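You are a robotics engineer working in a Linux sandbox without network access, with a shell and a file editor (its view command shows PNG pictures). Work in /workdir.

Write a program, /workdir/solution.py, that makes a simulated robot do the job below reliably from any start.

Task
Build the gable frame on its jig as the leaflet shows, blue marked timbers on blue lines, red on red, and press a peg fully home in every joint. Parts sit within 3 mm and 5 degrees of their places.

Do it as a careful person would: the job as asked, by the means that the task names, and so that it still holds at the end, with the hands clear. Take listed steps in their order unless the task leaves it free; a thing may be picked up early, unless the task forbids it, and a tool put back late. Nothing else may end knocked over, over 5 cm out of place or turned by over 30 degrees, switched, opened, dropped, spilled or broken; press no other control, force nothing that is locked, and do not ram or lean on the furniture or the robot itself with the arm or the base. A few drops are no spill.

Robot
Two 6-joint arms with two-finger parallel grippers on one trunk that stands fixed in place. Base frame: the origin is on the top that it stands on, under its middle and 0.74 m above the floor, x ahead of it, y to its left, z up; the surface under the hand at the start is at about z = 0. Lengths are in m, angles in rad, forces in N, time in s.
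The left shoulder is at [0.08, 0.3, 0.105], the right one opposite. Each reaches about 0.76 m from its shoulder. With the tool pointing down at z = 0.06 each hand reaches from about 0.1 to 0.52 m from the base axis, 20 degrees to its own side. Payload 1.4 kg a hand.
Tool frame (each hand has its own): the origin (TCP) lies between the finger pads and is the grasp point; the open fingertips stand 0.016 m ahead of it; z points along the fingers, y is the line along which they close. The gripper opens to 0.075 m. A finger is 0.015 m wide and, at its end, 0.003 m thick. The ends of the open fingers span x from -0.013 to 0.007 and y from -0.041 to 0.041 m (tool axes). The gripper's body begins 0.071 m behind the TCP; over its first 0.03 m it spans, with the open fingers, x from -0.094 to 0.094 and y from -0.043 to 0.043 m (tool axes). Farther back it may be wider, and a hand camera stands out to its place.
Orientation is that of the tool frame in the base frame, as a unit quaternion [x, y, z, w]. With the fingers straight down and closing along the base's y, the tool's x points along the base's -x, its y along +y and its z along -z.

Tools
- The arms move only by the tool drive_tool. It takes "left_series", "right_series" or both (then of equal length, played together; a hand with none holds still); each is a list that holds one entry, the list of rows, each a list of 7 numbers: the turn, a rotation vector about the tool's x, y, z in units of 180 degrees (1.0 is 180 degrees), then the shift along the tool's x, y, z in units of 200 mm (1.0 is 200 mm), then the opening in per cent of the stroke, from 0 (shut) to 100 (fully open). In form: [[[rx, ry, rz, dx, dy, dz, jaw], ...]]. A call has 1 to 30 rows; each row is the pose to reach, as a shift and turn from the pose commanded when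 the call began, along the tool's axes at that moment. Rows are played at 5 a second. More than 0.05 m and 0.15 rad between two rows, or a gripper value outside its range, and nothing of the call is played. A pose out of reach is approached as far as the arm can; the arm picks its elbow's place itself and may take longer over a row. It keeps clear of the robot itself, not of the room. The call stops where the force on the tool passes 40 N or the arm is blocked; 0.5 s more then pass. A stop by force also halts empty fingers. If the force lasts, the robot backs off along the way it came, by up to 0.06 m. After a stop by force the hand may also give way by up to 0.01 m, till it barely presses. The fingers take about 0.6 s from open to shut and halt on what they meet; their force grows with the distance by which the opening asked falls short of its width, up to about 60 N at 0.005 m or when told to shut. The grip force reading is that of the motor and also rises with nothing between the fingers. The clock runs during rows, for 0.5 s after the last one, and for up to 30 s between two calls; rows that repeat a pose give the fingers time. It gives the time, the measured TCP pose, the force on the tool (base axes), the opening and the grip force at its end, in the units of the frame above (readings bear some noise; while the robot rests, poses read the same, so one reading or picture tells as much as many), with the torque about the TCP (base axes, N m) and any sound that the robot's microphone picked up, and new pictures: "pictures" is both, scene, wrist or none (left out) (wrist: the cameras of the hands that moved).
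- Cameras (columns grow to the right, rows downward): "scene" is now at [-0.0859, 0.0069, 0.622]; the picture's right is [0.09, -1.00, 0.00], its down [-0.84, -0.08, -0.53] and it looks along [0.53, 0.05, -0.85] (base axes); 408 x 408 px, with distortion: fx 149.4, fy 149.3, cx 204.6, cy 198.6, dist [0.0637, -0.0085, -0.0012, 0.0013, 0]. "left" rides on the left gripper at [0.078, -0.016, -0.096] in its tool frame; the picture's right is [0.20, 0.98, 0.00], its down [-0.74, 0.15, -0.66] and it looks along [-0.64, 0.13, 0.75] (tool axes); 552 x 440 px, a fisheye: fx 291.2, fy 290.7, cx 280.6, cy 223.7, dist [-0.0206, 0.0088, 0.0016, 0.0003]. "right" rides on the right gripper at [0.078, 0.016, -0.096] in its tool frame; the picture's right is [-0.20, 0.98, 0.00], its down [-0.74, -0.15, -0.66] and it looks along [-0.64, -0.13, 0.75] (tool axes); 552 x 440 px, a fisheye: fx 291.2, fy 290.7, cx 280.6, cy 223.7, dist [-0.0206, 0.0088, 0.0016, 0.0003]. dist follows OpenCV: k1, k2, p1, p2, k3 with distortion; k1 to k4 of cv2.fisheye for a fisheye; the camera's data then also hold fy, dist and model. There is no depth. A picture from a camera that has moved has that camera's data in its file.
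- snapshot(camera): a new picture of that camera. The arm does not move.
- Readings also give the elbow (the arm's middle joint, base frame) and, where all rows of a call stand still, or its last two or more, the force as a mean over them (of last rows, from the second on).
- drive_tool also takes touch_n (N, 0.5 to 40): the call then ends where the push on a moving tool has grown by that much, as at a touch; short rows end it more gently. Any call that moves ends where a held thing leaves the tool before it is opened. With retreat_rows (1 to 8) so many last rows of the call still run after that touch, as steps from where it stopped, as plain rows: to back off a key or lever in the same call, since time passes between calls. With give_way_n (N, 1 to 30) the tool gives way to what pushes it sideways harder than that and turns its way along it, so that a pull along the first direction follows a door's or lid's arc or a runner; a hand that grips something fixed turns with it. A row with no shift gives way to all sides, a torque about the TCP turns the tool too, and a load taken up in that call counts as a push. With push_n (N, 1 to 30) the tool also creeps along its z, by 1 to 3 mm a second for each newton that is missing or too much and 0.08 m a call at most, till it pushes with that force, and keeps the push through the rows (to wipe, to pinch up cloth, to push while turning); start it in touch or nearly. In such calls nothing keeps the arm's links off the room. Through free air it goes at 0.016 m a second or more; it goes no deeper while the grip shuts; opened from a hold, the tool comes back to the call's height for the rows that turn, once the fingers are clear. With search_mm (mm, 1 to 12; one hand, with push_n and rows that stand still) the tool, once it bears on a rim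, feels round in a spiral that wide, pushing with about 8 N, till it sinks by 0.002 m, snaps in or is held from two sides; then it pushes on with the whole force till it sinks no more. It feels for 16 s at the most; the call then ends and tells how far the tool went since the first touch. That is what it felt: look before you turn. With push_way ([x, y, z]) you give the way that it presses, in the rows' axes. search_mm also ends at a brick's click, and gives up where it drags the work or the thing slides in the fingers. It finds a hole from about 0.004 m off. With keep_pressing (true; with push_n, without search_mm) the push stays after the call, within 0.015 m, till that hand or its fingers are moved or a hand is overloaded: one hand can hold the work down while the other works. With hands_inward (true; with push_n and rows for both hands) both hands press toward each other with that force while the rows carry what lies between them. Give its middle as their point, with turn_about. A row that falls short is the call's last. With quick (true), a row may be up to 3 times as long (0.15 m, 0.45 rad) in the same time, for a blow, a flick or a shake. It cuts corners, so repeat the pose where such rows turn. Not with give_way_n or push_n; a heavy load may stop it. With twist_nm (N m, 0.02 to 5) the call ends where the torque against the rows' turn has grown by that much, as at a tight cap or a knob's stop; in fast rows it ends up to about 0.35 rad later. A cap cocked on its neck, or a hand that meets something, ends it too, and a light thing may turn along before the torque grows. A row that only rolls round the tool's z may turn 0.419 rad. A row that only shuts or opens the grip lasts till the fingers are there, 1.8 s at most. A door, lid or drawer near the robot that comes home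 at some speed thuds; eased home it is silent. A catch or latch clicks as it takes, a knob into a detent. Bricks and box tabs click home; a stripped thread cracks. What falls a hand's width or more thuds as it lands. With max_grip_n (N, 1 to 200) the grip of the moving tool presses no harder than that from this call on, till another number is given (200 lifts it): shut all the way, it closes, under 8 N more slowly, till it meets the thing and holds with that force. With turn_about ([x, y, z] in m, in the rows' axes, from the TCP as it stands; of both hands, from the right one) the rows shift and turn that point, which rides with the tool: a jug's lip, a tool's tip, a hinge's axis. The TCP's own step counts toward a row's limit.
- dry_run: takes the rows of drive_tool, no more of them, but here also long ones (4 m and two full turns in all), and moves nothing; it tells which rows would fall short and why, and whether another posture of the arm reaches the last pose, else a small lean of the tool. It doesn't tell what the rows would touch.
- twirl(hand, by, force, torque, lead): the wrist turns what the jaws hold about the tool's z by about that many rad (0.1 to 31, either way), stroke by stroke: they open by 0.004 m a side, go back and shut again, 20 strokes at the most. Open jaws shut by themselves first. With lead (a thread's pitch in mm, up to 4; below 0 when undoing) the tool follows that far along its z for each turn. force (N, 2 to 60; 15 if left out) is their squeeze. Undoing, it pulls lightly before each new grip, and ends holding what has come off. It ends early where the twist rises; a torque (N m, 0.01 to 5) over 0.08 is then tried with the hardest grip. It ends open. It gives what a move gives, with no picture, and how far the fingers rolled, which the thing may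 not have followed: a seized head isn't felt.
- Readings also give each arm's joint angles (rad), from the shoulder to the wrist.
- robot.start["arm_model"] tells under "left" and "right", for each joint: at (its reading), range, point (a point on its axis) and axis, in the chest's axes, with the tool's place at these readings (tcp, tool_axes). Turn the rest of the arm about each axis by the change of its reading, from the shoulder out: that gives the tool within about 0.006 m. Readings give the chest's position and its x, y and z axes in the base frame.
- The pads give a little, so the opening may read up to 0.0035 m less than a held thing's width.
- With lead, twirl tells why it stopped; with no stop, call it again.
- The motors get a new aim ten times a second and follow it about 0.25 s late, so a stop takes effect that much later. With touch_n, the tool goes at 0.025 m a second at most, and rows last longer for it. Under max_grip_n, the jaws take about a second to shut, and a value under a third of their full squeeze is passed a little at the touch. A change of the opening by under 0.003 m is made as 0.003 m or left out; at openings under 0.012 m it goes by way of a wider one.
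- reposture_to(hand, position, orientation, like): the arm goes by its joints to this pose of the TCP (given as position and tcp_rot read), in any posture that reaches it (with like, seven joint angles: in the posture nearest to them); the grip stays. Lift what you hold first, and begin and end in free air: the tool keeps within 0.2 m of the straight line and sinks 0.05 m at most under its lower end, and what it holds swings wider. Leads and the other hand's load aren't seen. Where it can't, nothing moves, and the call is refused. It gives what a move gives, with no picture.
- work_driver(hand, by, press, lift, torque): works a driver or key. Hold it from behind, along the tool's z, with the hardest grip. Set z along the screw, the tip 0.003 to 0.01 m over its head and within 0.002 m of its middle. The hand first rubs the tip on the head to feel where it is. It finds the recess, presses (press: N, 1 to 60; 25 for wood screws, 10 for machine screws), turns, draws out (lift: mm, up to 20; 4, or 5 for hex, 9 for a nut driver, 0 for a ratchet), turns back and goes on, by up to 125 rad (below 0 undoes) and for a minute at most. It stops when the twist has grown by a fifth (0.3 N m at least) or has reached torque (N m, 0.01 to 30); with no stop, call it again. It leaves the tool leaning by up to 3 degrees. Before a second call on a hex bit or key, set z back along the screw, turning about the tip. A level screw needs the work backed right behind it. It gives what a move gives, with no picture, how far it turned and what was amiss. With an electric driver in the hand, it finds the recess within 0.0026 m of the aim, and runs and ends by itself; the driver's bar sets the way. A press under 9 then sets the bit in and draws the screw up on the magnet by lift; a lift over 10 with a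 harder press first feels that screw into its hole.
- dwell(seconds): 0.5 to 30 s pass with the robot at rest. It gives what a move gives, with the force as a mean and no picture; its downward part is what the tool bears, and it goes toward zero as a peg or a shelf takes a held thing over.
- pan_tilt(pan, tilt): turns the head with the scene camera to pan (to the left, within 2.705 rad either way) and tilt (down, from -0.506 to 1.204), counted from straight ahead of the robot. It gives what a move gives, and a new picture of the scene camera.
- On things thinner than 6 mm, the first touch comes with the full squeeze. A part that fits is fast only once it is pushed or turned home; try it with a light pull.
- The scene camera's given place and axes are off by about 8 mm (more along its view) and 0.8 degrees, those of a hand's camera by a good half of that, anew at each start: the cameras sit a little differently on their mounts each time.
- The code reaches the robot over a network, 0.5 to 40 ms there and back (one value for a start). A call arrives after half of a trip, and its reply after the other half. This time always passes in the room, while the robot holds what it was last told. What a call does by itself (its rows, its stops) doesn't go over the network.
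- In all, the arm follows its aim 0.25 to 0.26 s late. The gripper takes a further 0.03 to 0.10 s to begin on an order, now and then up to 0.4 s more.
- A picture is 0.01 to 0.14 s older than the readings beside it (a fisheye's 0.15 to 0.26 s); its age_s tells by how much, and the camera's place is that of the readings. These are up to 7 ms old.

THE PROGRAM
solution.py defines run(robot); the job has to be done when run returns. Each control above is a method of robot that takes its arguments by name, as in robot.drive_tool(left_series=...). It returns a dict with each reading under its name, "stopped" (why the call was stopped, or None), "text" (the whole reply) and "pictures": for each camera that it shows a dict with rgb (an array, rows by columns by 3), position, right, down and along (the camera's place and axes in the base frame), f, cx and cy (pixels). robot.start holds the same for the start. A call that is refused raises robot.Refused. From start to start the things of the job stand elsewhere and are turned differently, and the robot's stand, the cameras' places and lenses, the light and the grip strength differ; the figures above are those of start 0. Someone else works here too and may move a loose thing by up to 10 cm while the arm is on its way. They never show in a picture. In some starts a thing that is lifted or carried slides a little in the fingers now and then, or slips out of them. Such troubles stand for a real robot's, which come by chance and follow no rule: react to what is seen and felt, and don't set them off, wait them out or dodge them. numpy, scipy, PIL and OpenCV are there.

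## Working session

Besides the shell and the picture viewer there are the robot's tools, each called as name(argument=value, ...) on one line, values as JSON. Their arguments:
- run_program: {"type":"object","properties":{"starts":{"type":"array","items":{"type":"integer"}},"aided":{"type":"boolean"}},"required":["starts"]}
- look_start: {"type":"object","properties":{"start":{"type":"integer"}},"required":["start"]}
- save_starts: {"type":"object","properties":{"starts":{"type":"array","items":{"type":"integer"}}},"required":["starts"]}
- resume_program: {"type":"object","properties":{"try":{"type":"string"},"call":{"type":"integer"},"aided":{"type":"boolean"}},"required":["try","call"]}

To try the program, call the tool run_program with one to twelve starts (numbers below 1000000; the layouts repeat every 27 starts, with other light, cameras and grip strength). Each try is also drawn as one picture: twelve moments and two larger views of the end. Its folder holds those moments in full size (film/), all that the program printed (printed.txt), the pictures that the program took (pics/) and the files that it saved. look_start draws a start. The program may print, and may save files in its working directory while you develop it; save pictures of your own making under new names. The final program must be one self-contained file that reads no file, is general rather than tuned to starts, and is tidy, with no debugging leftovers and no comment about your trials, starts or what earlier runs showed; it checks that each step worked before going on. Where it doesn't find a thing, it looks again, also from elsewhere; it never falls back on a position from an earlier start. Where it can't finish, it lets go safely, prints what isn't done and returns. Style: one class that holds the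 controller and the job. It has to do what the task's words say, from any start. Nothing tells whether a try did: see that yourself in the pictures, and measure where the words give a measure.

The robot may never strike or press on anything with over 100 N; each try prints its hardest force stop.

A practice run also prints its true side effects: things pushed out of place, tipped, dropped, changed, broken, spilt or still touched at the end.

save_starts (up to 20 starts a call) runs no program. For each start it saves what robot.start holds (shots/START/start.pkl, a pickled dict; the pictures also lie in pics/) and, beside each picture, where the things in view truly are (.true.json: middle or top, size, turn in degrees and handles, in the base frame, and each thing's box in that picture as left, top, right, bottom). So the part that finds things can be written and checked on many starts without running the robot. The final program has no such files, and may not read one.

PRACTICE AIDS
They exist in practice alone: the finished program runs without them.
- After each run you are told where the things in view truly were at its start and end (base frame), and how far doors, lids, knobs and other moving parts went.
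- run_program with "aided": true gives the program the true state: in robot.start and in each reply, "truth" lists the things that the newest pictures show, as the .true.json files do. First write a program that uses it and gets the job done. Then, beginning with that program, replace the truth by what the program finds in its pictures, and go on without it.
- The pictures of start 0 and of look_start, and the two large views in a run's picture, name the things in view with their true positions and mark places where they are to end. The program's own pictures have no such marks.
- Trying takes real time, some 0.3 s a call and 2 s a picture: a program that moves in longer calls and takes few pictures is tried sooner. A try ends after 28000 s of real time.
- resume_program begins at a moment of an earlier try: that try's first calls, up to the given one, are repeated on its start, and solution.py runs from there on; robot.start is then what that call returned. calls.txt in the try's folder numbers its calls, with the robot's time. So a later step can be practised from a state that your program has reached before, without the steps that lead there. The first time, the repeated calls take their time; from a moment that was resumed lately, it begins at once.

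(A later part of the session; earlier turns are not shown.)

```bash
cd /workdir; cat src/i_pegs.py
```

```text
    # ---- taking up pegs

    @staticmethod
    def peg_grips(width, styles=PLAIN_GRIPS):
        """Tool poses in a lying peg's frame for its shank, its head or its ends, what speaks against each,
        and which of them let the right hand pass it to the left one."""
        ends, shank = width == HEAD + SHANK, width == 2 * SHANK_RADIUS
        turn, clear, tilt, lean, skew, aside, across = (styles * [1, 1, 1, 1 - ends, 1 - shank, 1 - shank, 1]).T
        tools = (spin(Y, np.pi / 2) @ spin(Z, turn + skew + ends * np.pi / 2) @ spin(X, lean) @ spin(Y, tilt)
                 @ shift(MM + aside, across, -FINGERTIP))
        points = apply(tools, finger_points([width + PEG_ROOM]))
        depth = HEAD_RADIUS - clear - points[..., 0].max(1)
        beside, above = (np.where(points[..., 0] + depth[:, None] > -reach, points[..., 2], 1).min(1)
                         for reach in (HEAD_RADIUS + MM, 24 * MM))
        tools = shift(depth, 0, 3.5 * MM - beside if shank else (SHANK * ends - HEAD) / 2) @ tools
        off_centre, off_middle = np.abs(aside) + np.abs(skew) * width / 2, np.abs(across) + np.abs(skew) * 5 * MM
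        costs = (((6 * MM - depth) / (3 * MM))**2 + 2 * ends + (off_centre / (3 * MM))**2 + (off_middle / (2 * MM))**2
                 + (np.maximum(np.abs(tilt) - 0.6, 0) / 0.15)**2 + (lean / 0.15)**2 * (1 - ends))
        sound = ((lean == 0) | (clear < MM)) & (off_centre < 7 * MM) & (off_middle < 5 * MM) & (np.abs(lean) < 0.27)
        handy = shank & (beside - above < 2.6 * MM) & (slack(inverse("right", MEETING @ tools)) > 0.1)
        return tools, np.where(sound, costs, np.inf), handy

    @staticmethod
    def head_grip(tilt):
        """A peg's pose in the tool frame when the fingers hold its head from behind, with the tip tilted toward the camera."""
        return shift(-1.5 * MM, 0, FINGERTIP) @ spin(Y, tilt) @ shift(z=5 * MM + 7 * MM * np.abs(np.sin(tilt)))

    def plan_head_grip(self, arm, poses, reliefs, tilts=HEAD_TILTS):
        """For each pose of a standing peg and each tilt, the least cost of holding its head, and the turn for that."""
        turns = np.arange(0, 2 * np.pi, 0.1)
        tools = poses[:, None, None] @ spin(Z, turns) @ inv(self.head_grip(np.array(tilts)))[:, None]
        bend, roll = np.moveaxis(np.nan_to_num(self.joints(arm, tools)[..., 4:]), -1, 0)
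        costs = self.costs(arm, tools, [2 * HEAD_RADIUS + PEG_ROOM], reliefs) + 4 * bend**2 + roll**2 / 2
        return costs.min(-1) + (np.array(tilts) / 0.4)**2, turns[costs.argmin(-1)]

    def plan_side_grip(self, arm, peg, width, reliefs, thorough):
        """The best of the plain grips of this width on a lying peg, or the best that a search finds."""
        styles, scale = PLAIN_GRIPS, GRIP_SPREAD
        if thorough:
            styles = np.repeat(styles[styles[:, 1] < MM], 30, 0)
            styles = np.vstack([PLAIN_GRIPS, styles + scale * self.rng.normal(size=styles.shape)])
        for _ in range(5 if thorough else 1):
            tools, costs, handy = self.peg_grips(width, styles)
            handy &= arm is self.right
            costs += self.costs(arm, peg.pose @ tools, [width, width + PEG_ROOM], reliefs) + 5 * ~handy
            order, scale = np.argsort(costs)[:12], 0.6 * scale
            styles = np.vstack([styles[order], np.repeat(styles[order], 20, 0) + scale * self.rng.normal(size=(240, 7))])
        return Plan(costs[order[0]], peg, arm, tools[order[0]], width, handy[order[0]])

    def plan_peg(self, peg, reliefs, thorough=False):
        """The best grip on a peg, with the tool's pose in the peg's frame; a handy grip leads on to a joint."""
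        plans = []
        for arm in (self.right, self.left):
            if standing(peg):
                homes = np.array([self.home(joint) for joint in ([peg.joint] if peg.joint else self.open_joints())])
                costs, turns = self.plan_head_grip(arm, np.r_[peg.pose[None], homes], reliefs)
                total = costs[0] + costs[1:].min(0)
                tool = spin(Z, turns[0, total.argmin()]) @ inv(self.head_grip(HEAD_TILTS[total.argmin()]))
                plans.append(Plan(total.min() - 20, peg, arm, tool, 2 * HEAD_RADIUS, True))
            elif norm(place(peg.pose) - arm_base(arm.hand)) < 0.68:
                plans += [self.plan_side_grip(arm, peg, width, reliefs, thorough)
                          for width in (2 * SHANK_RADIUS, 2 * HEAD_RADIUS, HEAD + SHANK)]
        return min(plans, key=lambda plan: plan.cost, default=Plan(np.inf, peg))

    def improve(self, plan):
        """Looks harder for a way to get at a lying peg whose plain grips are awkward."""
        peg, reliefs = plan.thing, self.widened(plan.thing)
        if plan.cost > PLAIN and not standing(peg):
            plan = self.plan_peg(peg, reliefs, thorough=True)
            plan = self.or_push(plan, reliefs, lambda pose: self.plan_peg(new_peg(pose, 1), reliefs).cost)
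        return self.feasible(plan)

    def close_in(self, arm, peg, tool, opening):
        """Brings the fingers close over a peg; gives the view from there and the peg as that shows it."""
        planned = peg.pose
        view = self.reach_for(arm, planned @ tool)
        self.review(view)
        self.lose(peg, place(planned))
        same = [new for new in self.detect_pegs([view], place(planned)) if norm(spine(new.pose) - spine(planned)).max() < 7 * MM]
        if not same:
            raise Trouble("a peg has moved")
        peg, arm.opening = same[0], opening
        view = self.steer(arm, view, shift(z=0.018) @ peg.pose @ tool, pace=0.008, look=True)
        if not standing(peg):
            peg.pose = fit_peg(view, peg.pose, spread([0.003, 0.003, 0.05], [MM, MM, 0.1 * MM])).pose
        return view, peg

    def pick_peg(self, plan):
        arm = plan.arm
        view, peg = self.close_in(arm, plan.thing, plan.tool, plan.width + PEG_ROOM)
        tool = shift(z=0 if standing(peg) else -1.5 * MM) @ peg.pose @ plan.tool
        self.descend(arm, view, tool, 0.005)
        self.grasp(arm, peg, inv(tool) @ peg.pose, plan.width)
        self.lift(arm)
        print('   picked', self.robot.n, round(float(peg.score), 2), arm.width)

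    def relocate(self, plan):
        """Brings a peg to a better place."""
        if plan.way is None:
            self.pick_peg(plan)
            self.lay_handy(plan.arm)
        else:
            self.push(plan)

    def lay_handy(self, arm):
        """Lays the held peg down where the right hand gets a good grip on its shank."""
        reliefs, (tools, costs, handy) = self.widened(arm.held), self.peg_grips(2 * SHANK_RADIUS)
        poses = self.free_spots(arm.held, reliefs, spin(Y, np.pi / 2))
        total = self.costs(arm, poses @ inv(arm.grip), [arm.width + PEG_ROOM], reliefs)
        total += 3 * norm(place(poses) - place(self.tool(arm)))
        total += self.costs(self.right, poses[:, None] @ tools[np.argsort(costs + 99 * ~handy)[:3]], [2 * SHANK_RADIUS + PEG_ROOM], reliefs).min(1)
        if np.isinf(total.min()):
            raise Trouble("there is no handy place for a peg")
        self.lay_down(arm, poses[total.argmin()])

    def arm_error(self, view):
        """Where the jig and the frame show the tool to be, in the frame of the tool as it is reckoned."""
        with contextlib.suppress(Trouble):
            self.localise(view)
        return inv(self.tool(view.arm)) @ self.view_tool(view)

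    def hand_over(self, tilt):
        """The right hand holds out a peg by its shank, the left one takes it by the head, and the right camera measures that."""
        left, right, grip = self.left, self.right, self.head_grip(tilt)
        across = unit(np.cross(right.grip[:3, 2], [0, 0, 1]))
        right.grip[:3, :2] = np.c_[np.cross(across, right.grip[:3, 2]), across]
        right_error = self.arm_error(self.travel(right, MEETING @ inv(right.grip), look=True))
        self.check_hold(right)
        left.opening, tool = 0.026, self.tool(right) @ right_error @ right.grip @ spin(Z, np.pi / 2) @ inv(grip)
        self.travel(left, tool @ shift(z=-APPROACH))
        view = self.move(left, tool @ shift(z=-0.02), pace=0.008, look=True)
        left_error = self.arm_error(view)
        self.steer(left, view, tool, pace=0.006)
        if self.shut(left, 2 * HEAD_RADIUS):
            left.held, left.grip, right.held = right.held, grip, None
            view, tool = self.set_opening(right, 0.04, look=True), self.tool(left) @ left_error
            view.pose = self.tool(right) @ right_error @ self.mount(right)
            view.free = hide(view, view.free, [apply(tool, solid) for solid in gripper_solids(left.width)], 1)
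            fit = fit_peg(view, tool @ grip, spread([0.01, 0.02, 0.01], [2 * MM, 0.1 * MM, 2.5 * MM], tool), SHANK_OUTLINE)
            print('   across', self.robot.n, fit.count, round(fit.share, 2), (place(inv(tool @ grip) @ fit.pose) * 1e3).round(1))
            if fit.share > 0.55:
                left.grip = inv(tool) @ fit.pose
        else:
            self.set_opening(left, 0.03)
        self.move(left, self.tool(left, left.want) @ shift(z=-APPROACH), pace=0.012)
        if left.held is None:
            raise Trouble("the left hand missed a peg")

    # ---- driving pegs home

    def open_joints(self):
        return [joint for joint in JOINTS if joint not in [peg.joint for peg in self.pegs]]

    def home(self, joint):
        """The pose of a peg that is home in a joint."""
        return shift(*self.hole(joint[1], joint[0])) @ DOWN

    def measure_peg(self, view, doubt):
        """Measures how a peg that is held by the head sits in the fingers, save for its distance from the camera."""
        arm, tool = view.arm, self.view_tool(view)
        axes = tool.copy()
        axes[:3, 2] = unit(apply(tool @ arm.grip, TIP[None])[0] - place(view.pose))
        axes[:3, 0] = unit(np.cross(axes[:3, 1], axes[:3, 2]))
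        fit = fit_peg(view, tool @ arm.grip, spread([0.003] * 3, [doubt, doubt / 2, 0.01 * MM], axes), SHANK_OUTLINE)
        if fit.share > 0.7:
            arm.grip = inv(tool) @ fit.pose
        print('    measured', fit.count, round(fit.share, 2), (apply(arm.grip, TIP[None])[0] * 1e3).round(1))

    def peg_error(self, view, doubt=0):
        """Adds to the view the held peg's tip, how far that is off its hole, and how high over its home.

        With a doubt (m), the peg is first measured in the fingers."""
        self.check_hold(view.arm)
        if doubt:
            self.measure_peg(view, doubt)
        view.tip = apply(self.view_tool(self.localise(view)) @ view.arm.grip, TIP[None])[0]
        miss = view.tip - apply(self.home(view.arm.held.joint), TIP[None])[0]
        view.off, view.high = norm(miss[:2]), miss[2]
        print('    ', self.robot.n, (miss * 1e3).round(1))
        return view

    def slide_on_ray(self, view, way, length):
        """Corrects the held peg's distance from the camera, so that its tip goes so far this way."""
        ray = unit(view.tip - place(view.pose))
        view.arm.grip = shift(*length / (ray @ way) * ray @ self.view_tool(view)[:3, :3]) @ view.arm.grip

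    def enter_hole(self, arm, turn):
        """Steers the held peg's tip into its hole; where it lands on the rim, that tells its distance from the camera."""
        def goal(high):
            return shift(z=high) @ self.home(arm.held.joint) @ spin(Z, turn) @ inv(arm.grip)

        self.park(self.other(arm))
        view = self.travel(arm, goal(SHANK + 0.02), look=True)
        for attempt in range(9):
            self.peg_error(view, 1.5 * MM)
            for _ in range(4 if attempt else 3):
                view = self.steer(arm, view, goal(SHANK + (5 if attempt else 6) * MM), pace=0.006, look=True)
                if self.peg_error(view, 0.4 * MM).off < MM:
                    break
            self.steer(arm, view, goal(SHANK - 6 * MM), pace=0.004, push=(place(arm.grip), 2))
            self.bear(arm, apply(arm.grip, TIP[None])[0], 16)
            view = self.peg_error(self.ease(arm, look=True))
            hidden = sample(view.oak, project(view, view.tip + np.outer((1, 2, 3), [0, 0, MM]))).max() < 0.5
            print('    tip', sample(view.oak, project(view, view.tip + np.outer((1, 2, 3), [0, 0, MM]))))
            if hidden and view.high < SHANK - 2 * MM and view.off < 5 * MM:
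                way = unit((view.tip - place(view.pose)) * (1, 1, 0))
                self.slide_on_ray(view, way, (place(goal(0) @ arm.grip) - view.tip) @ way)
                print('   entered', attempt, (apply(arm.grip, TIP[None])[0] * 1e3).round(1))
                return
            self.slide_on_ray(view, np.eye(3)[Z], 0.75 * np.clip(SHANK - view.high, -5 * MM, 5 * MM))
            view = self.move(arm, shift(z=0.016) @ self.tool(arm), pace=0.008, look=True)
        raise Trouble("a peg does not find its hole")

    def press_peg(self, arm):
        """Presses the held peg home, works the timbers into line where it sticks, lets go and looks how it sits."""
        peg, tip = arm.held, apply(arm.grip, TIP[None])[0]
        for attempt in range(3):
            with contextlib.suppress(Trouble):  # the robot ends a press that is too much for its joints
                self.bear(arm, tip, 26)
                if attempt or peg.presses:
                    self.wiggle(arm, tip, np.diag([0.03, 0.03, 0]), 2, 26)
                    self.bear(arm, tip, 34)
            view = self.peg_error(self.ease(arm, look=True))
            if view.high < 3 * MM or attempt == 2:
                break
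            toward = np.clip(self.hole(*peg.joint[:2]) - view.tip, -4 * MM, 4 * MM)[:2]
            self.wiggle(arm, tip, np.diag([0.05, 0.05, 0]), 3.5 + 0.7 * (attempt + peg.presses), 4, toward)
        print('  clearance', -apply(inv(arm.grip), finger_points([0]))[:, 2].max() * 1e3)
        view = self.leave_peg(arm, look=True)
        peg.presses += 1
        peg.seated = self.standing_out(view, peg) < (0.8 + 0.4 * peg.presses) * MM or peg.presses > 5

    def leave_peg(self, arm, **options):
        """Lets go of a peg that stands in its joint."""
        peg = arm.held
        view = self.let_go(arm, 2 * HEAD_RADIUS + PEG_ROOM, **options)
        peg.pose = self.home(peg.joint)
        self.pegs.append(peg)
        return view

    def standing_out(self, view, peg):
        """Measures how far a peg stands out of its joint; one that is not plainly seen counts as half way in."""
        self.localise(view)
        home = self.home(peg.joint)
        fit = fit_peg(view, shift(z=4 * MM) @ home, spread([0.005] * 3, [0.2 * MM, 0.2 * MM, 5 * MM]), HEAD_OUTLINE)
        oak = sample(view.oak, project(view, spine(home)[:5])).mean()
        print('  checked', self.robot.n, fit.count, round(fit.share, 2), oak.round(2), ((place(fit.pose) - place(home)) * 1e3).round(1))
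        if oak < 0.3 and fit.share < 0.6:
            self.lose(peg, place(home))
            raise Trouble("a peg is not in its joint")
        peg.pose = fit.pose if fit.share >= 0.6 else shift(z=7 * MM) @ home
        return peg.pose[2, 3] - home[2, 3]

    def regrip(self, arm, peg, tool):
        """Takes a peg that stands in its joint by the head."""
        view = self.reach_for(arm, peg.pose @ tool)
        self.standing_out(view, peg)
        arm.opening = 2 * HEAD_RADIUS + PEG_ROOM
        view = self.localise(self.steer(arm, view, shift(z=0.02) @ peg.pose @ tool, pace=0.008, look=True))
        view = self.localise(self.steer(arm, view, shift(z=2 * MM) @ peg.pose @ tool, pace=0.005, look=True))
        self.grasp(arm, peg, inv(self.view_tool(view)) @ peg.pose, 2 * HEAD_RADIUS)

    def load_peg(self, plan):
        """Gets a peg into a hand by its head and chooses its joint; gives that arm and its turn about the peg."""
        stood = standing(plan.thing)
        self.pick_peg(plan)
        if stood:
            arm, joints, tilts = plan.arm, self.open_joints(), [np.arcsin(plan.arm.grip[0, 2])]
        else:
            arm, joints, tilts = self.left, self.open_joints()[:1], HEAD_TILTS
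        homes = np.array([self.home(joint) for joint in joints])
        costs, turns = self.plan_head_grip(arm, homes, self.widened(None), tilts)
        joint, tilt = np.unravel_index(costs.argmin(), costs.shape)
        print('   joint', joints[joint], tilts[tilt], costs.min().round(1), 'nominal', apply(self.head_grip(tilts[tilt]), TIP[None])[0] * 1e3)
        if arm.held is None:
            self.hand_over(tilts[tilt])
        arm.held.joint = joints[joint]
        return arm, turns[joint, tilt]

    def place_peg(self):
        """Brings one more peg home, the easiest first."""
        done = len(self.seated_pegs())
        for _ in range(12):
            self.look_round()
            for passes in (1, 2):
                if len(self.pegs) == done:
                    self.take_stock(passes)
            plans = [self.plan_peg(peg, self.widened(peg)) for peg in self.pegs if not peg.seated]
            if not plans:
                raise Trouble("no more pegs are to be seen")
            plan = self.improve(min(plans, key=lambda plan: min(plan.cost, 100) + 100 * max(CLEARLY - plan.thing.score, 0)))
            print('peg', self.robot.n, round(plan.cost, 1), plan.arm.hand, round(plan.width, 3), plan.handy, place(plan.thing.pose) * 1e3, inv(plan.tool)[:3, 2], plan.way)
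            if plan.thing.joint:
                self.regrip(plan.arm, plan.thing, plan.tool)
                self.press_peg(plan.arm)
            elif plan.handy:
                arm, turn = self.load_peg(plan)
                self.enter_hole(arm, turn)
                self.press_peg(arm)
            else:
                self.relocate(plan)
            if len(self.seated_pegs()) > done:
                return
        raise Trouble("a peg does not get home")
```

```bash
cd /workdir; grep saved runs/039_start0/log.txt | tail -2; grep saved runs/039_start11/log.txt | tail -1; cat src/d_control.py src/e_motion.py
```

```text
saved trouble758.pkl at call 758 clock 1613.3 cpu 252
saved p10.pkl at call 817 clock 1721.6 cpu 260
saved p10.pkl at call 713 clock 1540.6 cpu 228


# -------------------------------------------------------------------------------- controller

DRAG = np.array([4, 12, 11, 7, 7, 6]) * MM  # how far each joint trails its aim (rad)
BACKLASH = 2 * MM  # how far a link trails its motor (rad)
JOINT_NOISE = 1.5 * MM  # what the calibration leaves unexplained in a joint (rad)
# Prior spread of an arm's calibration: joint offsets, sag per N m, camera mount, and the arm's stand.
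ARM_PRIOR = np.r_[0.02, 0.02, 0.02, 0.05, 0.03, 0.05, np.full(6, 0.003),
                  np.repeat([0.006, 0.003], 3), 0.008, 0.012, 0.005, 0.005, 0.003, 0.002]
JIG_PRIOR = np.array([0.025, 0.02, 0.05])
# Where the tool stands for the calibration: x, y toward the arm's own side and z over the jig, roll and lean.
CALIBRATION_POSES = [(0.0, 0.04, 0.15, 0.0, 0.0), (0.02, 0.12, 0.08, 0.8, 0.25), (-0.04, 0.08, 0.1, 1.7, 0.0),
                     (-0.06, -0.08, 0.08, 0.7, -0.3), (0.02, -0.1, 0.1, -0.3, 0.0), (0.11, 0.03, 0.07, -0.9, 0.2),
                     (0.02, 0.08, 0.12, -1.7, -0.2), (-0.06, 0.13, 0.07, -0.8, 0.0)]
APPROACH = 0.05  # how high over a thing the straight way down to it begins
TIMBER_OPENING, SEAT_OPENING = 0.034, 0.027  # of the fingers, to pick a timber and to leave it in its seat
TIPPING = 1.12  # how far a timber is rolled before it is let fall onto its next face
PEG_ROOM = 0.012  # how much wider than a peg the fingers open to pick it
HEAD_TILTS = (0.26, 0.4, 0.55, 0.7)  # of the tool against a peg that it holds by the head
HANDOVER = np.array([0.55, 0.22, 2.02, 0.98, 0.81, 1.51])  # the right arm's joints as it holds out a peg
MEETING = forward("right", HANDOVER) @ shift(7 * MM, 0, 10 * MM) @ spin(Y, -np.pi / 2)  # that peg's pose
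# Styles of gripping a lying peg: turn, clearance under the fingers, tilt, lean, skew, and shift aside and across.
PLAIN_GRIPS = grid((0, np.pi), (0.5 * MM, 3 * MM), np.linspace(-0.6, 0.6, 9), (0, -0.2, 0.2), [0], [0], [0]).T
GRIP_SPREAD = np.array([0, 0, 0.12, 0.08, 0.22, 2.5 * MM, 1.7 * MM])
TRAVEL_FLOOR = 0.055  # nothing on the table or the jig reaches this high
PLAIN, AWKWARD = 8, 20  # costs of a grip from which odd grips are considered, and pushes too
CLEARLY, FAINTLY = 0.75, 0.6  # scores from which a peg is taken to be there, and to be worth a closer look

# A way to get at a thing, with the tool's pose in the thing's frame. A peg is gripped with a width, and a handy grip
# leads on to a joint; a timber may have a stop on the way to its seat; a push has a way.
Plan = namedtuple("Plan", "cost thing arm tool width handy stop way", defaults=(None, None, 0, False, None, None))


class Trouble(Exception):
    """A step did not go as planned."""


class GableBuilder:
    """Holds the controller of both arms and does the job with it."""

    def __init__(self, robot):
        self.robot = robot
        self.reply = robot.start
        self.rng = np.random.default_rng(0)
        self.timbers = {name: timber_model(name) for name in TIMBERS}
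        self.block, self.pegs, self.failed_grips = block_model(), [], []
        self.lines = jig_lines(list(self.timbers.values()))
        self.arms = [self.new_arm(hand, 3 + len(ARM_PRIOR) * i) for i, hand in enumerate(SIDE)]
        self.left, self.right = self.arms
        self.guess = np.r_[spot_jig(robot.start["pictures"]["scene"]), 0 * ARM_PRIOR, 0 * ARM_PRIOR]
        self.prior = np.diag(np.r_[JIG_PRIOR, ARM_PRIOR, ARM_PRIOR]**2)
        self.calibration, self.calibration_cov = self.guess.copy(), self.prior
        self.sightings, self.stirred = [], None
        self.leaflet, self.leaflet_margin = shift(0.22, -0.01, -BOARD_TOP), 0.025  # its foot in the jig's frame

    def new_arm(self, hand, first):
        tool = self.read_pose(hand)
        q, picture = inverse(hand, tool), self.reply["pictures"][hand]
        return SimpleNamespace(hand=hand, q=q, want=q, aim=q, way=np.zeros(6), synced=False, opening=STROKE,
                               width=STROKE, held=None, grip=None, unknowns=slice(first, first + len(ARM_PRIOR)),
                               lens=picture, mount=inv(tool) @ camera_pose(picture), board_tints=[])

    def read_pose(self, hand):
        pose = shift(*self.reply[hand + "_position"])
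        pose[:3, :3] = Rotation.from_quat(self.reply[hand + "_tcp_rot"]).as_matrix()
        return pose

    # ---- the calibrated model

    @property
    def jig(self):
        return shift(*self.calibration[:2], BOARD_TOP) @ spin(Z, self.calibration[2])

    def bias(self, arm, q):
        """True joint angles less the read ones."""
        offsets, sag, _, _ = np.split(self.calibration[arm.unknowns], 4)
        return offsets + sag * gravity_torque(arm.hand, q)

    def stand(self, arm):
        """How the whole arm stands off its nominal pose."""
        return motion(self.calibration[arm.unknowns][18:], arm_base(arm.hand))

    def joints(self, arm, tool):
        """The joint readings at which the tool truly has this pose."""
        q = inverse(arm.hand, inv(self.stand(arm)) @ tool)
        return q - self.bias(arm, q - self.calibration[arm.unknowns][:6])

    def link_angles(self, arm):
        return arm.q + BACKLASH * np.clip((arm.q - arm.aim) / DRAG, -1, 1)

    def tool(self, arm, q=None):
        """The tool's true pose, now or at these joint readings."""
        q = self.link_angles(arm) if q is None else q
        return self.stand(arm) @ forward(arm.hand, q + self.bias(arm, q))

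    def mount(self, arm):
        """The camera's true pose in the tool frame."""
        return motion(self.calibration[arm.unknowns][12:18], place(arm.mount)) @ arm.mount

    def camera_model(self, arm, q):
        """The camera's pose, its slope against the calibration, and its noise, relative to the jig."""
        tool = self.tool(arm, q)
        camera = tool @ self.mount(arm)
        joints = jacobian(arm.hand, q + self.bias(arm, q), place(camera))
        slope = np.zeros((6, len(self.calibration)))
        stand = np.eye(6)
        stand[3:, :3] = np.cross(np.eye(3), place(camera) - arm_base(arm.hand)).T
        slope[:, arm.unknowns] = np.c_[joints, joints * gravity_torque(arm.hand, q),
                                       np.kron(np.eye(2), tool[:3, :3]), stand]
        slope[3:5, :2] = -np.eye(2)
        slope[:, 2] = -np.r_[0, 0, 1, np.cross([0, 0, 1], place(camera) - place(self.jig))]
        return camera, slope, JOINT_NOISE**2 * joints @ joints.T + spread([5e-4] * 3, [2e-4] * 3)

    def refit(self):
        """Fits the jig's pose and both arms' errors to all sightings of the jig."""
        for _ in range(4):
            information = inv(self.prior)
            pull = information @ (self.guess - self.calibration)
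            for arm, q, seen, cov in self.sightings:
                camera, slope, noise = self.camera_model(arm, q)
                miss, weight = twist_between(camera, self.jig @ seen), inv(cov + noise)
                information += slope.T @ weight @ slope
                pull += slope.T @ weight @ miss
            self.calibration_cov = inv(information)
            self.calibration = self.calibration + self.calibration_cov @ pull

    # ---- seeing

    def make_view(self, arm, picture):
        """A picture with the camera's pose, the doubt in that pose, and the pixels that the gripper leaves free."""
        pose, slope, noise = self.camera_model(arm, self.link_angles(arm))
        view = SimpleNamespace(picture=picture, pose=pose, arm=arm, keys=None,
                               cov=slope @ self.calibration_cov @ slope.T + noise)
        view.free = self.free_pixels(view, self.view_tool(view), arm.width)
        view.oak = oak_map(picture["rgb"], np.percentile(arm.board_tints, 60, 0)) if arm.board_tints else None
        return view

    @staticmethod
    def free_pixels(view, tool, opening):
        rows, columns = np.indices(view.picture["rgb"].shape[:2])
        inside = np.hypot(columns - view.picture["cx"], rows - view.picture["cy"]) < 295
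        return hide(view, np.pad(inside[6:-6, 6:-6], 6).astype(np.uint8),
                    [apply(tool, solid) for solid in gripper_solids(opening)])

    def view_tool(self, view):
        return view.pose @ inv(self.mount(view.arm))

    def sight_jig(self, view):
        """Adds a view of the bare jig to the calibration; tells whether the jig was seen."""
        lines = moved(self.jig, self.lines)
        if len(self.sightings) < 3 or np.trace(view.cov[:3, :3]) > 0.008**2:
            view.pose = inv(search_lines(view, lines, view.cov, self.rng)) @ view.pose
        fit = fit_edges(view, lines, view.free, place(view.pose), spread([0.02] * 3, [0.005] * 3), (6, 4, 2.5, 2.5))
        view.pose = inv(fit.motion) @ view.pose
        if fit.count < 80 or fit.share < 0.6:
            return False
        self.sightings.append((view.arm, self.link_angles(view.arm), inv(self.jig) @ view.pose, fit.cov))
        self.refit()
        bare = apply(self.jig, np.c_[self.rng.uniform(BOARD[0], BOARD[2], (300, 2)), np.zeros(300)])
        bare = bare[visible(view, bare) & (steepness(place(view.pose), bare) > 0.7)]
        view.arm.board_tints += list(tints(sample(blur(np.float32(view.picture["rgb"]), 1), project(view, bare))))
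        return True

    # ---- what is in the way

    def hull(self, arm, opening=None):
        """Points on the gripper, its camera and what it holds, in the tool frame."""
        parts = [solid[::3] for solid in gripper_solids(arm.opening if opening is None else opening)]
        parts += [] if arm.held is None else [solid[::2] for solid in solids(arm.held, arm.grip)]
        return np.vstack(parts + [place(arm.mount) + 0.015 * np.r_[np.eye(3), -np.eye(3)]])

    def room(self, points):
        """Least distance of each set of points from the leaflet and the robot's body."""
        _, across, ahead = np.moveaxis(apply(inv(self.sheet(self.leaflet)), points), -1, 0)
        leaflet = np.maximum.reduce([ahead, np.abs(across) - LEAFLET[2, 1], points[..., 2] - 0.265])
        return np.minimum(leaflet.min(-1) - self.leaflet_margin, body_gap(points))

    def sheet(self, foot):
        """The frame of the leaflet's leaning face."""
        return self.jig @ foot @ spin(Y, -LEAFLET_SLOPE)

    def relief(self, things):
        """Heights in whole millimetres of the jig, its pins and these things."""
        ring = rim(0, 8)[:, :3] * PIN_RADIUS / HOLE_RADIUS
        prisms = [apply(self.jig, np.c_[BOARD, np.zeros(4)])]
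        prisms += [apply(self.jig, ring + (*pin, PIN_HEIGHT)) for pin in PINS]
        prisms += [prism for thing in things if thing.pose is not None for prism in solids(thing, thing.pose)]
        relief = np.zeros((1600, 1000), np.uint8)
        for prism in sorted(prisms, key=lambda points: points[:, 2].max()):
            cv2.fillConvexPoly(relief, cv2.convexHull(cell(prism)), round(prism[:, 2].max() / MM))
        return relief

    def things(self, but=None):
        return [thing for thing in (*self.timbers.values(), self.block, *self.pegs) if thing is not but]

    def reachable(self, arm, tools, hull, margin=0.05):
        """Whether the arm reaches these tool poses with room round the hull."""
        return (slack(self.joints(arm, tools)) > margin) & (self.room(apply(tools, hull)) > 5 * MM)

    # ---- moving

    def take(self, reply):
        self.reply = reply
        for arm in self.arms:
            arm.q, arm.width = inverse(arm.hand, self.read_pose(arm.hand)), reply[arm.hand + "_grip_width"]

    def resync(self, arm):
        """Commands the pose that the arm has, so that its commanded pose is known again."""
        q = np.clip(arm.q, LOWER + 0.01, UPPER - 0.01)
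        pose = forward(arm.hand, q)
        with contextlib.suppress(self.robot.Refused):  # after a stop, the commanded pose is near enough to it
            self.take(self.robot.reposture_to(hand=arm.hand, position=place(pose).tolist(),
                                              orientation=Rotation.from_matrix(pose[:3, :3]).as_quat().tolist()))
        arm.want, arm.aim, arm.way, arm.synced = q, q, np.zeros(6), True

    def drive(self, arm, aims, hold=0, look=False, **options):
        """Plays joint aims as rows of the tool; with look it gives the view at the end."""
        rows = [arm.aim]
        for aim in np.clip(aims, LOWER + 0.003, UPPER - 0.003):
            step = twist_between(*forward(arm.hand, np.array([rows[-1], aim])))
            count = int(max(norm(step[:3]) / 0.14, norm(step[3:]) / 0.045)) + 1
            rows += list(np.linspace(rows[-1], aim, count + 1)[1:])
        rows = np.array(rows[1:] + rows[-1:] * (hold + look))
        for first in range(0, len(rows), 30):
            part = rows[first:first + 30]
            steps = inv(forward(arm.hand, arm.aim)) @ forward(arm.hand, part)
            series = np.c_[Rotation.from_matrix(steps[:, :3, :3]).as_rotvec() / np.pi, place(steps) / 0.2,
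                           np.full(len(part), 100 * arm.opening / STROKE)]
            pictures = "wrist" if look and first + 30 >= len(rows) else "none"
            self.take(self.robot.drive_tool(**{arm.hand + "_series": [series.tolist()]}, pictures=pictures, **options))
            arm.aim = part[-1]
            arm.synced = not self.reply["stopped"] and "out of reach" not in self.reply["text"]
            missing = norm(place(forward(arm.hand, arm.q)) - place(forward(arm.hand, arm.want)))
            if self.reply["stopped"] or not arm.synced and missing > 0.012:
                raise Trouble(f"the {arm.hand} arm stopped short ({self.reply['stopped'] or 'out of reach'})")
        return self.make_view(arm, self.reply["pictures"][arm.hand]) if look else None

    def follow(self, arm, path, push=None, **options):
        """Leads the joints along a path; each aim runs ahead by what friction holds the joint back.

        A push is a point of the tool and the force with which it is to bear down by the end of the path."""
        aims = []
        for row, q in enumerate(path, 1):
            arm.way = np.where(np.abs(q - arm.want) > 2e-4, np.sign(q - arm.want), arm.way)
            arm.want = q
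            aims.append(q + DRAG * arm.way)
            if push:
                aims[-1] += strain(arm.hand, q, push[0], [0, 0, -push[1] * min(1.5 * row / len(path), 1)])
        return self.drive(arm, aims, **options)

    def wiggle(self, arm, point, rocking, sideways, down, toward=(0, 0), **options):
        """Bears down on a point of the tool while a sideways force circles, and rocks with the leading side low.

        Rocking maps a level axis to the turn about it; toward shifts the middle of the circles."""
        self.ready(arm)
        rows, tool = np.arange(1, 30), shift(*toward) @ self.tool(arm, arm.q)
        ways = spin(Z, rows * np.pi / 3)[:, :3, 0] * np.sin(rows * np.pi / 29)[:, None]**0.6
        turns = motion(np.c_[np.cross([0, 0, 1], ways) @ rocking, 0 * ways], apply(tool, point[None])[0])
        aims = self.joints(arm, turns @ tool) + strain(arm.hand, arm.q, point, sideways * ways - (0, 0, down))
        arm.want, arm.way = arm.q, np.zeros(6)
        return self.drive(arm, np.where(np.isnan(aims), arm.q, aims), **options)

    def bear(self, arm, point, force):
        """Bears straight down with a point of the tool."""
        self.ready(arm)
        arm.want, arm.way = arm.q, np.zeros(6)
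        self.drive(arm, np.linspace(arm.aim, arm.q + strain(arm.hand, arm.q, point, [0, 0, -force]), 5)[1:], hold=2)

    def ready(self, arm):
        if not arm.synced:
            self.resync(arm)

    def move(self, arm, tool, pace=0.02, **options):
        """Takes the tool to a pose in a straight line, by at most pace a row."""
        self.ready(arm)
        start = self.tool(arm, arm.want)
        twist = twist_between(start, tool)
        shares = eased(max(norm(twist[3:]), norm(twist[:3]) / 3) / pace)
        path = self.joints(arm, motion(shares[:, None] * twist, place(start)) @ start)
        if slack(path).min() < -0.03:
            raise Trouble(f"the {arm.hand} arm does not reach there")
        return self.follow(arm, path, **options)

    def steer(self, arm, view, tool, **options):
        """Takes the tool to a pose from where the view shows it."""
        return self.correct(arm, tool @ inv(self.view_tool(view)) @ self.tool(arm), **options)

    def descend(self, arm, view, tool, pace):
        """Steers the tool down to a pose, and once more if the readings show it at another height."""
        goal = tool @ inv(self.view_tool(view)) @ self.tool(arm)
        self.correct(arm, goal, pace=pace)
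        print('    descended', ((place(self.tool(arm)) - place(goal)) * 1e3).round(1))
        if abs(self.tool(arm)[2, 3] - goal[2, 3]) > 3 * MM:
            self.correct(arm, goal, pace=pace)
            print('    again', ((place(self.tool(arm)) - place(goal)) * 1e3).round(1))

    def correct(self, arm, tool, **options):
        """Takes the tool to a pose from where the readings put it; a joint that goes on its way keeps its lag."""
        self.ready(arm)
        q, goal = self.link_angles(arm), self.joints(arm, tool)
        arm.want = np.where((goal - q) * arm.way < -MM, q, arm.want)
        if slack(goal) < -0.03:
            raise Trouble(f"the {arm.hand} arm does not reach there")
        return self.move(arm, self.tool(arm, goal + arm.want - q), **options)

    def ease(self, arm, **options):
        """Lets the arm rest where it is, without pushing on anything."""
        self.ready(arm)
        start, arm.want, arm.way = arm.aim, arm.q, np.zeros(6)
        return self.drive(arm, np.linspace(start, arm.q, 4)[1:], **options)

    def rise(self, arm, height, **options):
        """Lifts the tool as straight up as the joints' limits allow."""
        self.ready(arm)
        path = [arm.want]
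        for step in np.diff(eased(height / 0.015), prepend=0) * height:
            q = path[-1]
            slope = jacobian(arm.hand, q, place(forward(arm.hand, q))) * np.repeat([0.1, 1], 3)[:, None]
            stiffness = 1e-5 + 1e-6 / np.maximum(np.minimum(q - LOWER, UPPER - q) - 0.01, 1e-3)**3
            path.append(q + np.linalg.solve(slope.T @ slope + np.diag(stiffness), slope[5] * step))
        return self.follow(arm, path[1:], **options)

    def route(self, arm, goal, hull):
        """A path of the joints that keeps the hull clear: the flattest arc that will do, or else some detour."""
        arcs = sorted(itertools.product((0, 0.06, 0.15, 0.3, 0.5), (0, 0.15, 0.4), (0, -1, 1)),
                      key=lambda arc: arc[0] + arc[1] + 0.2 * abs(arc[2]))
        arcs = [([0, -back - fold, 1.4 * fold, 0.6 * back, 0, 0], late) for back, fold, late in arcs]
        detours = zip(self.rng.normal(size=(400, 6)) * np.linspace(0.15, 0.5, 400)[:, None], itertools.cycle((0, -1, 1)))
        shares, routes = np.linspace(0, 1, 61)[:, None], []
        for ways, allowed in ((arcs, 0.012), (detours, 0.018)):
            for bow, late in ways:
                line = arm.want + (shares + late * (shares**2 - shares) * [-1, 0, 0, 0, 1, 1]) * (goal - arm.want)
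                path = line + np.sin(np.pi * shares)**0.7 * bow
                path = np.clip(path, np.minimum(LOWER + 0.03, line), np.maximum(UPPER - 0.03, line))
                points = apply(self.tool(arm, path), hull)
                gaps = np.c_[points[..., 2].min(1) - TRAVEL_FLOOR, self.room(points) - 0.02]
                routes.append(((np.minimum(gaps[[0, -1]].min(0), 0) - gaps).max(), path))
                if routes[-1][0] < MM:
                    break
            shortfall, path = min(routes, key=lambda route: route[0])
            if shortfall < allowed:
                return path
            print('    detour', self.robot.n, shortfall)
        raise Trouble(f"the {arm.hand} arm finds no free way")

    def travel(self, arm, tool, look=False):
        """Takes the tool to a pose by the joints, in an arc over everything on the table.

        The view is taken in a call of its own, since the arm may be late at the end of a long way."""
        self.ready(arm)
        hull, goal = self.hull(arm), self.joints(arm, tool)
        if slack(goal) < 0:
            raise Trouble(f"the {arm.hand} arm does not reach there")
        lacking = TRAVEL_FLOOR - apply(self.tool(arm, arm.want), hull)[:, 2].min()
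        if lacking > 0.01:
            self.rise(arm, lacking)
        path = self.route(arm, goal, hull)
        tools = self.tool(arm, path)
        steps = twist_between(tools[:-1], tools[1:])
        sizes = [norm(steps[:, :3]) / 0.125, norm(steps[:, 3:]) / 0.04, np.abs(np.diff(path, axis=0)).max(1) / 0.15]
        rows = np.r_[0, np.cumsum(np.max(sizes, 0) + 1e-6)]
        marks = eased(rows[-1]) * rows[-1]
        self.follow(arm, np.transpose([np.interp(marks, rows, angles) for angles in path.T]))
        return self.look(arm) if look else None

    def look(self, arm):
        self.ready(arm)
        return self.drive(arm, [arm.aim], look=True)

    def set_opening(self, arm, opening, **options):
        self.ready(arm)
        arm.opening = float(np.clip(opening, 0, STROKE))
        return self.drive(arm, [arm.aim], hold=3, **options)

    def park(self, arm):
        """Takes an arm out of the other one's way."""
        spot = arm_base(arm.hand) + (0.27, 0.09 * SIDE[arm.hand], 0.02)
        if norm(place(self.tool(arm)) - spot) > 0.03:
            self.travel(arm, upright(arm.hand, spot, 0.15))

    def other(self, arm):
        return self.right if arm is self.left else self.left

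    # ---- calibration

    def calibrate(self, arm):
        """Looks at the jig's lines from varied postures until the arm's errors are known."""
        self.park(self.other(arm))
        side, seen = SIDE[arm.hand], 0
        for x, y, z, roll, lean in CALIBRATION_POSES + CALIBRATION_POSES[::-1]:
            spot = apply(self.jig, np.array([[x, side * y - 0.04 * (side < 0), z]]))[0]
            tools = upright(arm.hand, spot, np.arange(0, 1, 0.1), side * roll, side * lean)
            tools = tools[self.reachable(arm, tools, self.hull(arm), 0.1)]
            if len(tools):
                seen += self.sight_jig(self.travel(arm, tools[0], look=True))
            if seen == len(CALIBRATION_POSES):
                return
        if seen < 4:
            raise Trouble(f"the {arm.hand} camera does not find the jig")
```

```bash
cd /workdir; cat src/f_survey.py
```

```text
    # ---- finding things

    def table_spots(self, arm):
        """A grid over the arm's side of the table."""
        spots = grid(np.arange(0.0, 0.72, 0.02), np.arange(-0.52, 0.68, 0.02), [0.01]).T
        own = (spots[:, 1] - self.jig[1, 3]) * SIDE[arm.hand] > 0
        return spots[own & (self.room(spots[:, None]) > -0.01) & (norm(spots - arm_base(arm.hand)) < 0.68)]

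    def survey(self, arm, spots, most=12, passes=1):
        """Yields views that show each spot so many times, from as few places as will do, and new ones each time."""
        self.park(self.other(arm))
        arm.opening = STROKE
        azimuth, radius, roll = grid(np.arange(-2.0, 2.01, 0.25), np.arange(0.18, 0.6, 0.06), (0, -0.8, 0.8, -1.6, 1.6))
        places = arm_base(arm.hand) + np.c_[radius * np.cos(azimuth), radius * np.sin(azimuth), 0 * radius + 0.025]
        places[:, :2] += self.rng.uniform(-0.03, 0.03, 2)
        tools = upright(arm.hand, places[:, None], np.arange(0, 0.8, 0.15), roll[:, None])
        able = self.reachable(arm, tools, self.hull(arm), 0.08)
        able &= ((places[:, 1] * SIDE[arm.hand] > -0.1) & (np.abs(places[:, 1]) < 0.62) & (places[:, 0] > 0.03))[:, None]
        tools = tools[np.arange(len(tools)), able.argmax(1)][able.any(1)]
        blind = SimpleNamespace(picture=arm.lens, pose=self.mount(arm))
        blind.free = cv2.erode(self.free_pixels(blind, np.eye(4), STROKE), np.ones((15, 15), np.uint8))
        eyes = place(tools @ blind.pose)[:, None]
        covers = visible(blind, apply(inv(tools), spots)) & (steepness(eyes, spots) > 0.72)
        wanted = np.full(len(spots), passes)
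        for _ in range(most):
            gain = covers @ np.maximum(wanted, 0)
            if gain.max() <= 0.004 * len(spots):
                return
            best = (gain / (1 + 0.08 * norm(self.joints(arm, tools) - arm.want))).argmax()
            yield self.travel(arm, tools[best], look=True)
            wanted = wanted - covers[best]
            covers &= norm(eyes - eyes[best]) > 0.1 * (passes > 1)

    def ground(self, points):
        """Height of the jig or the table under these points."""
        return BOARD_TOP * (outside(BOARD, (points[..., :2] - self.jig[:2, 3]) @ self.jig[:2, :2]) < 0)

    def locate_leaflet(self, views):
        """Finds where the leaflet stands behind the jig, which lets the hands come closer to it."""
        x, y, turn = grid(np.arange(0.195, 0.25, 0.003), np.arange(-0.06, 0.06, 0.003), np.linspace(-0.03, 0.03, 5))
        feet, edges = shift(x, y, -BOARD_TOP) @ spin(Z, turn), trace(LEAFLET, 0, WOOD)[::4]
        scores = sum(outline_score(view, edges[edges[:, 0] < 0.2], self.sheet(feet)) for view in views)
        print('leaflet', scores.max(), place(feet[scores.argmax()]))
        if scores.max() > 10:
            self.leaflet, self.leaflet_margin = feet[scores.argmax()], 8 * MM

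    def detect(self, thing, views):
        """Updates the pose of a timber or the block from these views; tells whether they show it."""
        for view in views:
            view.keys = view.keys or find_keys(view)
        poses = [] if thing.pose is None else [thing.pose[None]]
        for ground in (0, BOARD_TOP):
            guesses = guess_poses(views, thing, ground)
            poses.append(guesses[self.ground(place(guesses)) == ground])
        poses, fits = np.concatenate(poses), []
        taken = self.relief([other for other in (*self.timbers.values(), self.block) if other is not thing])
        core = apply(poses, around(thing.outline * (0.9, 0.5), -thing.height, 24))
        poses = poses[(height(taken, core) < core[..., 2] + 5 * MM).all(1)]
        scores = np.array([outline_score(view, thing.edges[::3], poses) for view in views])
        for i in np.argsort(-np.sort(scores, 0)[-2:].sum(0))[:10]:
            for j in np.argsort(-scores[:, i])[:2]:
                if scores[j, i] > 0:
                    fit = fit_thing(views[j], thing, poses[i], spread([0.004, 0.004, 0.03], [4 * MM, 4 * MM, MM]), radii=(5, 3, 2.5))
                    if fit.share > 0.78 and fit.count > 0.25 * len(thing.edges) and well_marked(views[j], thing, fit.pose):
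                        fits.append(fit)
        if fits:
            thing.pose = max(fits, key=lambda fit: fit.evidence).pose
        return bool(fits)

    @staticmethod
    def best_views(views, spot, most):
        """The views that show a spot most steeply."""
        patch = spot + 3 * rim(0, 4)[:, :3]
        merits = [visible(view, patch).mean() * steepness(place(view.pose), spot) for view in views]
        return [views[i] for i in np.argsort(merits)[::-1][:most] if merits[i] > 0.5]

    def masked(self, views, prisms):
        """Copies of the views in which these prisms and the leaflet's pictures are hidden."""
        pictures = np.tile(apply(self.sheet(self.leaflet), around(np.maximum(LEAFLET, (0.03, -1)), 0)), (2, 1))
        return [SimpleNamespace(**{**vars(view), "free": hide(view, view.free, [pictures, *prisms])}) for view in views]

    def detect_pegs(self, views, near=None, radius=0.02):
        """The loose pegs that these views show, the clearest first; all of them, or those round a spot."""
        found, relief = [], self.relief([*self.timbers.values(), self.block])
        views = self.masked(views, [solids(peg, peg.pose)[0] for peg in self.placed_pegs()])
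        for hole in () if self.block.pose is None else apply(self.block.pose, self.block.holes):
            poses = shift(*(hole + np.outer(np.arange(0, 10, 2), [0, 0, MM])).T) @ DOWN
            scores = [peg_score(view, poses, HEAD_OUTLINE) for view in self.best_views(views, hole, 3)]
            if scores and np.mean(scores, 0).max() > 0.5:
                found.append((1.0, poses[np.mean(scores, 0).argmax()]))
        spots = np.vstack([peg_spots(view) for view in views])
        spots = spots[(self.room(spots[:, None]) > -0.02) & on_table(spots)]
        spots = spots if near is None else np.vstack([near, spots[norm(spots - near) < radius]])
        for spot in spots[~np.triu(norm(spots[:, None] - spots) < 8 * MM, 1).any(0)]:
            chosen = self.best_views(views, spot, 4)
            if chosen:
                found.append(search_peg(chosen, spot, relief, self.rng))
        pegs = []
        for score, pose in sorted(found, key=lambda item: -item[0]):
            if score > FAINTLY and not any(overlap(pose, peg.pose) for peg in pegs + self.placed_pegs()):
                pegs.append(new_peg(pose, score))
        return pegs

    def placed_pegs(self):
        """The pegs that stand in joints, home or not."""
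        return [peg for peg in self.pegs if peg.joint]

    def seated_pegs(self):
        return [peg for peg in self.pegs if peg.seated]

    def take_stock(self, passes=1):
        """Looks over both sides of the table, so many times, for the timbers, the block and the pegs."""
        sides = [list(self.survey(arm, self.table_spots(arm), 12 * passes, passes)) for arm in (self.right, self.left)]
        self.locate_leaflet(sides[0] + sides[1])
        for thing in sorted((*self.timbers.values(), self.block), key=lambda thing: -np.ptp(thing.outline[:, 0])):
            if not thing.seated:
                self.detect(thing, sides[0] + sides[1])
        self.pegs = self.placed_pegs()
        self.add_pegs(self.detect_pegs(sides[0]) + self.detect_pegs(sides[1]))

    def add_pegs(self, pegs):
        """Notes those of these pegs that are new; the faint ones only as long as any are missing."""
        for new in sorted(pegs, key=lambda peg: -peg.score):
            wanted = new.score > CLEARLY or len(self.pegs) < len(JOINTS)
            if wanted and not any(overlap(new.pose, peg.pose) for peg in self.pegs):
                self.pegs.append(new)

    def find(self, timber):
        """Looks for a timber where it was last seen, and then everywhere; tells whether it is the right way up."""
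        last = place(self.jig) if timber.last_seen is None else timber.last_seen
        arms = sorted(self.arms, key=lambda arm: norm(arm_base(arm.hand) - last))
        for arm, spots, most in [(*self.patch(last, 0.16), 4)] + [(arm, self.table_spots(arm), 12) for arm in arms]:
            views = []
            for view in self.survey(arm, spots, most):
                views.append(view)
                if self.detect(timber, views):
                    return True
            score, *spot = max((bar_spot(view, timber.length) for view in self.unexplained(views)), default=[0])
            print('  bar', self.robot.n, score, spot)
            if score > 0.3:
                upright_timber = self.size_up(timber, spot)
                if timber.pose is not None:
                    return upright_timber
        raise Trouble(f"the {timber.name} is not to be seen")

    def unexplained(self, views):
        """Copies of the views in which all known wood is hidden, and the strip of table behind the jig."""
        strip_of_table = apply(self.jig, around(BOARD * (0.07, 1) + (0.2, 0), -BOARD_TOP))
        known = [solids(thing, thing.pose)[0] for thing in (*self.timbers.values(), self.block) if thing.pose is not None]
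        return self.masked(views, [np.tile(strip_of_table, (2, 1)), *known])

    def size_up(self, timber, spot):
        """Looks from several sides at a timber that leans or has rolled over; tells whether its top face is up."""
        points = apply(shift(*spot[:2], 0.03) @ spin(Z, spot[2]), around(1.2 * timber.outline, 0))
        arm = min(self.arms, key=lambda arm: norm(arm_base(arm.hand)[:2] - spot[:2]))
        views = list(self.survey(arm, points, 3, passes=3))
        if not views or self.detect(timber, views):
            return True
        score, middle = search_bar(self.unexplained(views), timber.length, spot, self.rng)
        print('  sized', self.robot.n, score, place(middle), middle[:3, 0])
        if score < 0.15:
            return False
        timber.pose = middle @ shift(z=HEIGHT / 2)
        turn, roll, along = grid((0, np.pi), np.linspace(-0.6, 0.6, 5), (0, -8 * MM, 8 * MM))
        poses, fits = middle @ shift(along) @ spin(Z, turn) @ spin(X, roll) @ shift(z=HEIGHT / 2), []
        for view, pose in itertools.product(views, poses):
            fit = fit_thing(view, timber, pose, spread([0.1, 0.03, 0.03], [5 * MM, 3 * MM, 4 * MM], pose))
            if fit.share > 0.75 and fit.count > 0.25 * len(timber.edges) and well_marked(view, timber, fit.pose):
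                fits.append(fit)
        if fits:
            timber.pose = max(fits, key=lambda fit: fit.evidence).pose
        print('  fits', sorted((fit.count, round(fit.share, 2)) for fit in fits)[-4:], place(timber.pose @ shift(z=-0.01)), timber.pose[2, :2])
        return bool(fits)

    def lose(self, thing, near):
        """Notes that a thing is no longer where it was thought to be."""
        thing.pose, thing.last_seen = None, near
        if thing.name == "peg":
            self.pegs, self.stirred = [peg for peg in self.pegs if peg is not thing], near

    def patch(self, spot, radius):
        """The arm that is nearest to a spot, and a grid over the table round it."""
        steps = np.arange(-radius, radius + MM, 0.02)
        return min(self.arms, key=lambda arm: norm(arm_base(arm.hand) - spot)), spot * (1, 1, 0) + grid(steps, steps, [0.01]).T

    def look_round(self):
        """Looks from two sides for pegs round the spot where one was lost or disturbed."""
        if self.stirred is not None:
            spot, self.stirred = self.stirred * (1, 1, 0) + (0, 0, 0.01), None
            views = list(self.survey(*self.patch(spot, 0.04), 2, passes=2))
            self.add_pegs(self.detect_pegs(views, spot, 0.13) if views else [])

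    @staticmethod
    def shows(view, thing, pose):
        """Whether a good part of a flat thing at this pose would be in plain view."""
        points = apply(pose, thing.edges[:, :3])
        return (visible(view, points) & (steepness(place(view.pose), points) > 0.6)).mean() > 0.4

    def review(self, view):
        """Brings the loose things near the fingers up to date, since someone may have moved them."""
        spot = place(self.view_tool(view)) * (1, 1, 0)
        loose = [thing for thing in (*self.timbers.values(), self.block) if not thing.seated]
        for thing in loose:
            if thing.pose is not None and self.shows(view, thing, thing.pose):
                fit = fit_thing(view, thing, thing.pose, spread([0.004, 0.004, 0.03], [3 * MM, 3 * MM, MM]))
                if fit.share < 0.5:
                    self.lose(thing, place(thing.pose))
        for thing in loose:
            if thing.pose is None and thing.last_seen is not None and norm(thing.last_seen - spot) < 0.25:
                self.detect(thing, [view])

    # ---- seeing the frame

    def frame_edges(self, view):
        """The edges that each seated timber shows beside the others."""
        seated = [timber for timber in self.timbers.values() if timber.seated]
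        parts = {}
        for timber in seated:
            edges = exposed(view, timber, timber.pose)
            tops = apply(timber.pose, timber.holes[timber.holes[:, 2] == 0])
            beside = [outside(other.outline, apply(inv(other.pose), edges[:, :3])) > 2 * MM
                      for other in seated if other is not timber]
            parts[timber.name] = edges[np.all(beside, 0) | (norm(edges[:, None, :3] - tops) < 5 * MM).any(1)]
        return parts

    def localise(self, view):
        """Corrects a view's pose by the jig's lines and the seated timbers, then their poses by the view."""
        covers = [solid for peg in self.pegs for solid in solids(peg, peg.pose)[:2 - peg.seated]]
        if view.arm.held is not None:
            covers += solids(view.arm.held, self.view_tool(view) @ view.arm.grip)
        free, lines, parts = hide(view, view.free, covers, 5), moved(self.jig, self.lines), self.frame_edges(view)
        bare = hide(view, free, [solids(t, t.pose)[0] for t in self.timbers.values() if t.pose is not None], 2)
        edges = np.vstack([lines[sample(bare, project(view, lines[:, :3])) > 0], *parts.values()])
        fit = fit_edges(view, edges, free, place(view.pose), 2 * view.cov + spread([0.002] * 3, [0.5 * MM] * 3))
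        if fit.count < 25 or fit.share < 0.5:
            raise Trouble("the jig is not where it was")
        view.pose = inv(fit.motion) @ view.pose
        for name, edges in parts.items():
            timber = self.timbers[name]
            edges = edges[steepness(place(view.pose), edges[:, :3]) > 0.6]
            fit = fit_edges(view, edges, free, place(timber.pose), spread([1e-4, 1e-4, 0.006], [0.7 * MM, 0.7 * MM, 1e-5]), (6, 3, 2.5))
            if fit.count > 15:
                timber.pose = fit.motion @ timber.pose
        return view
```

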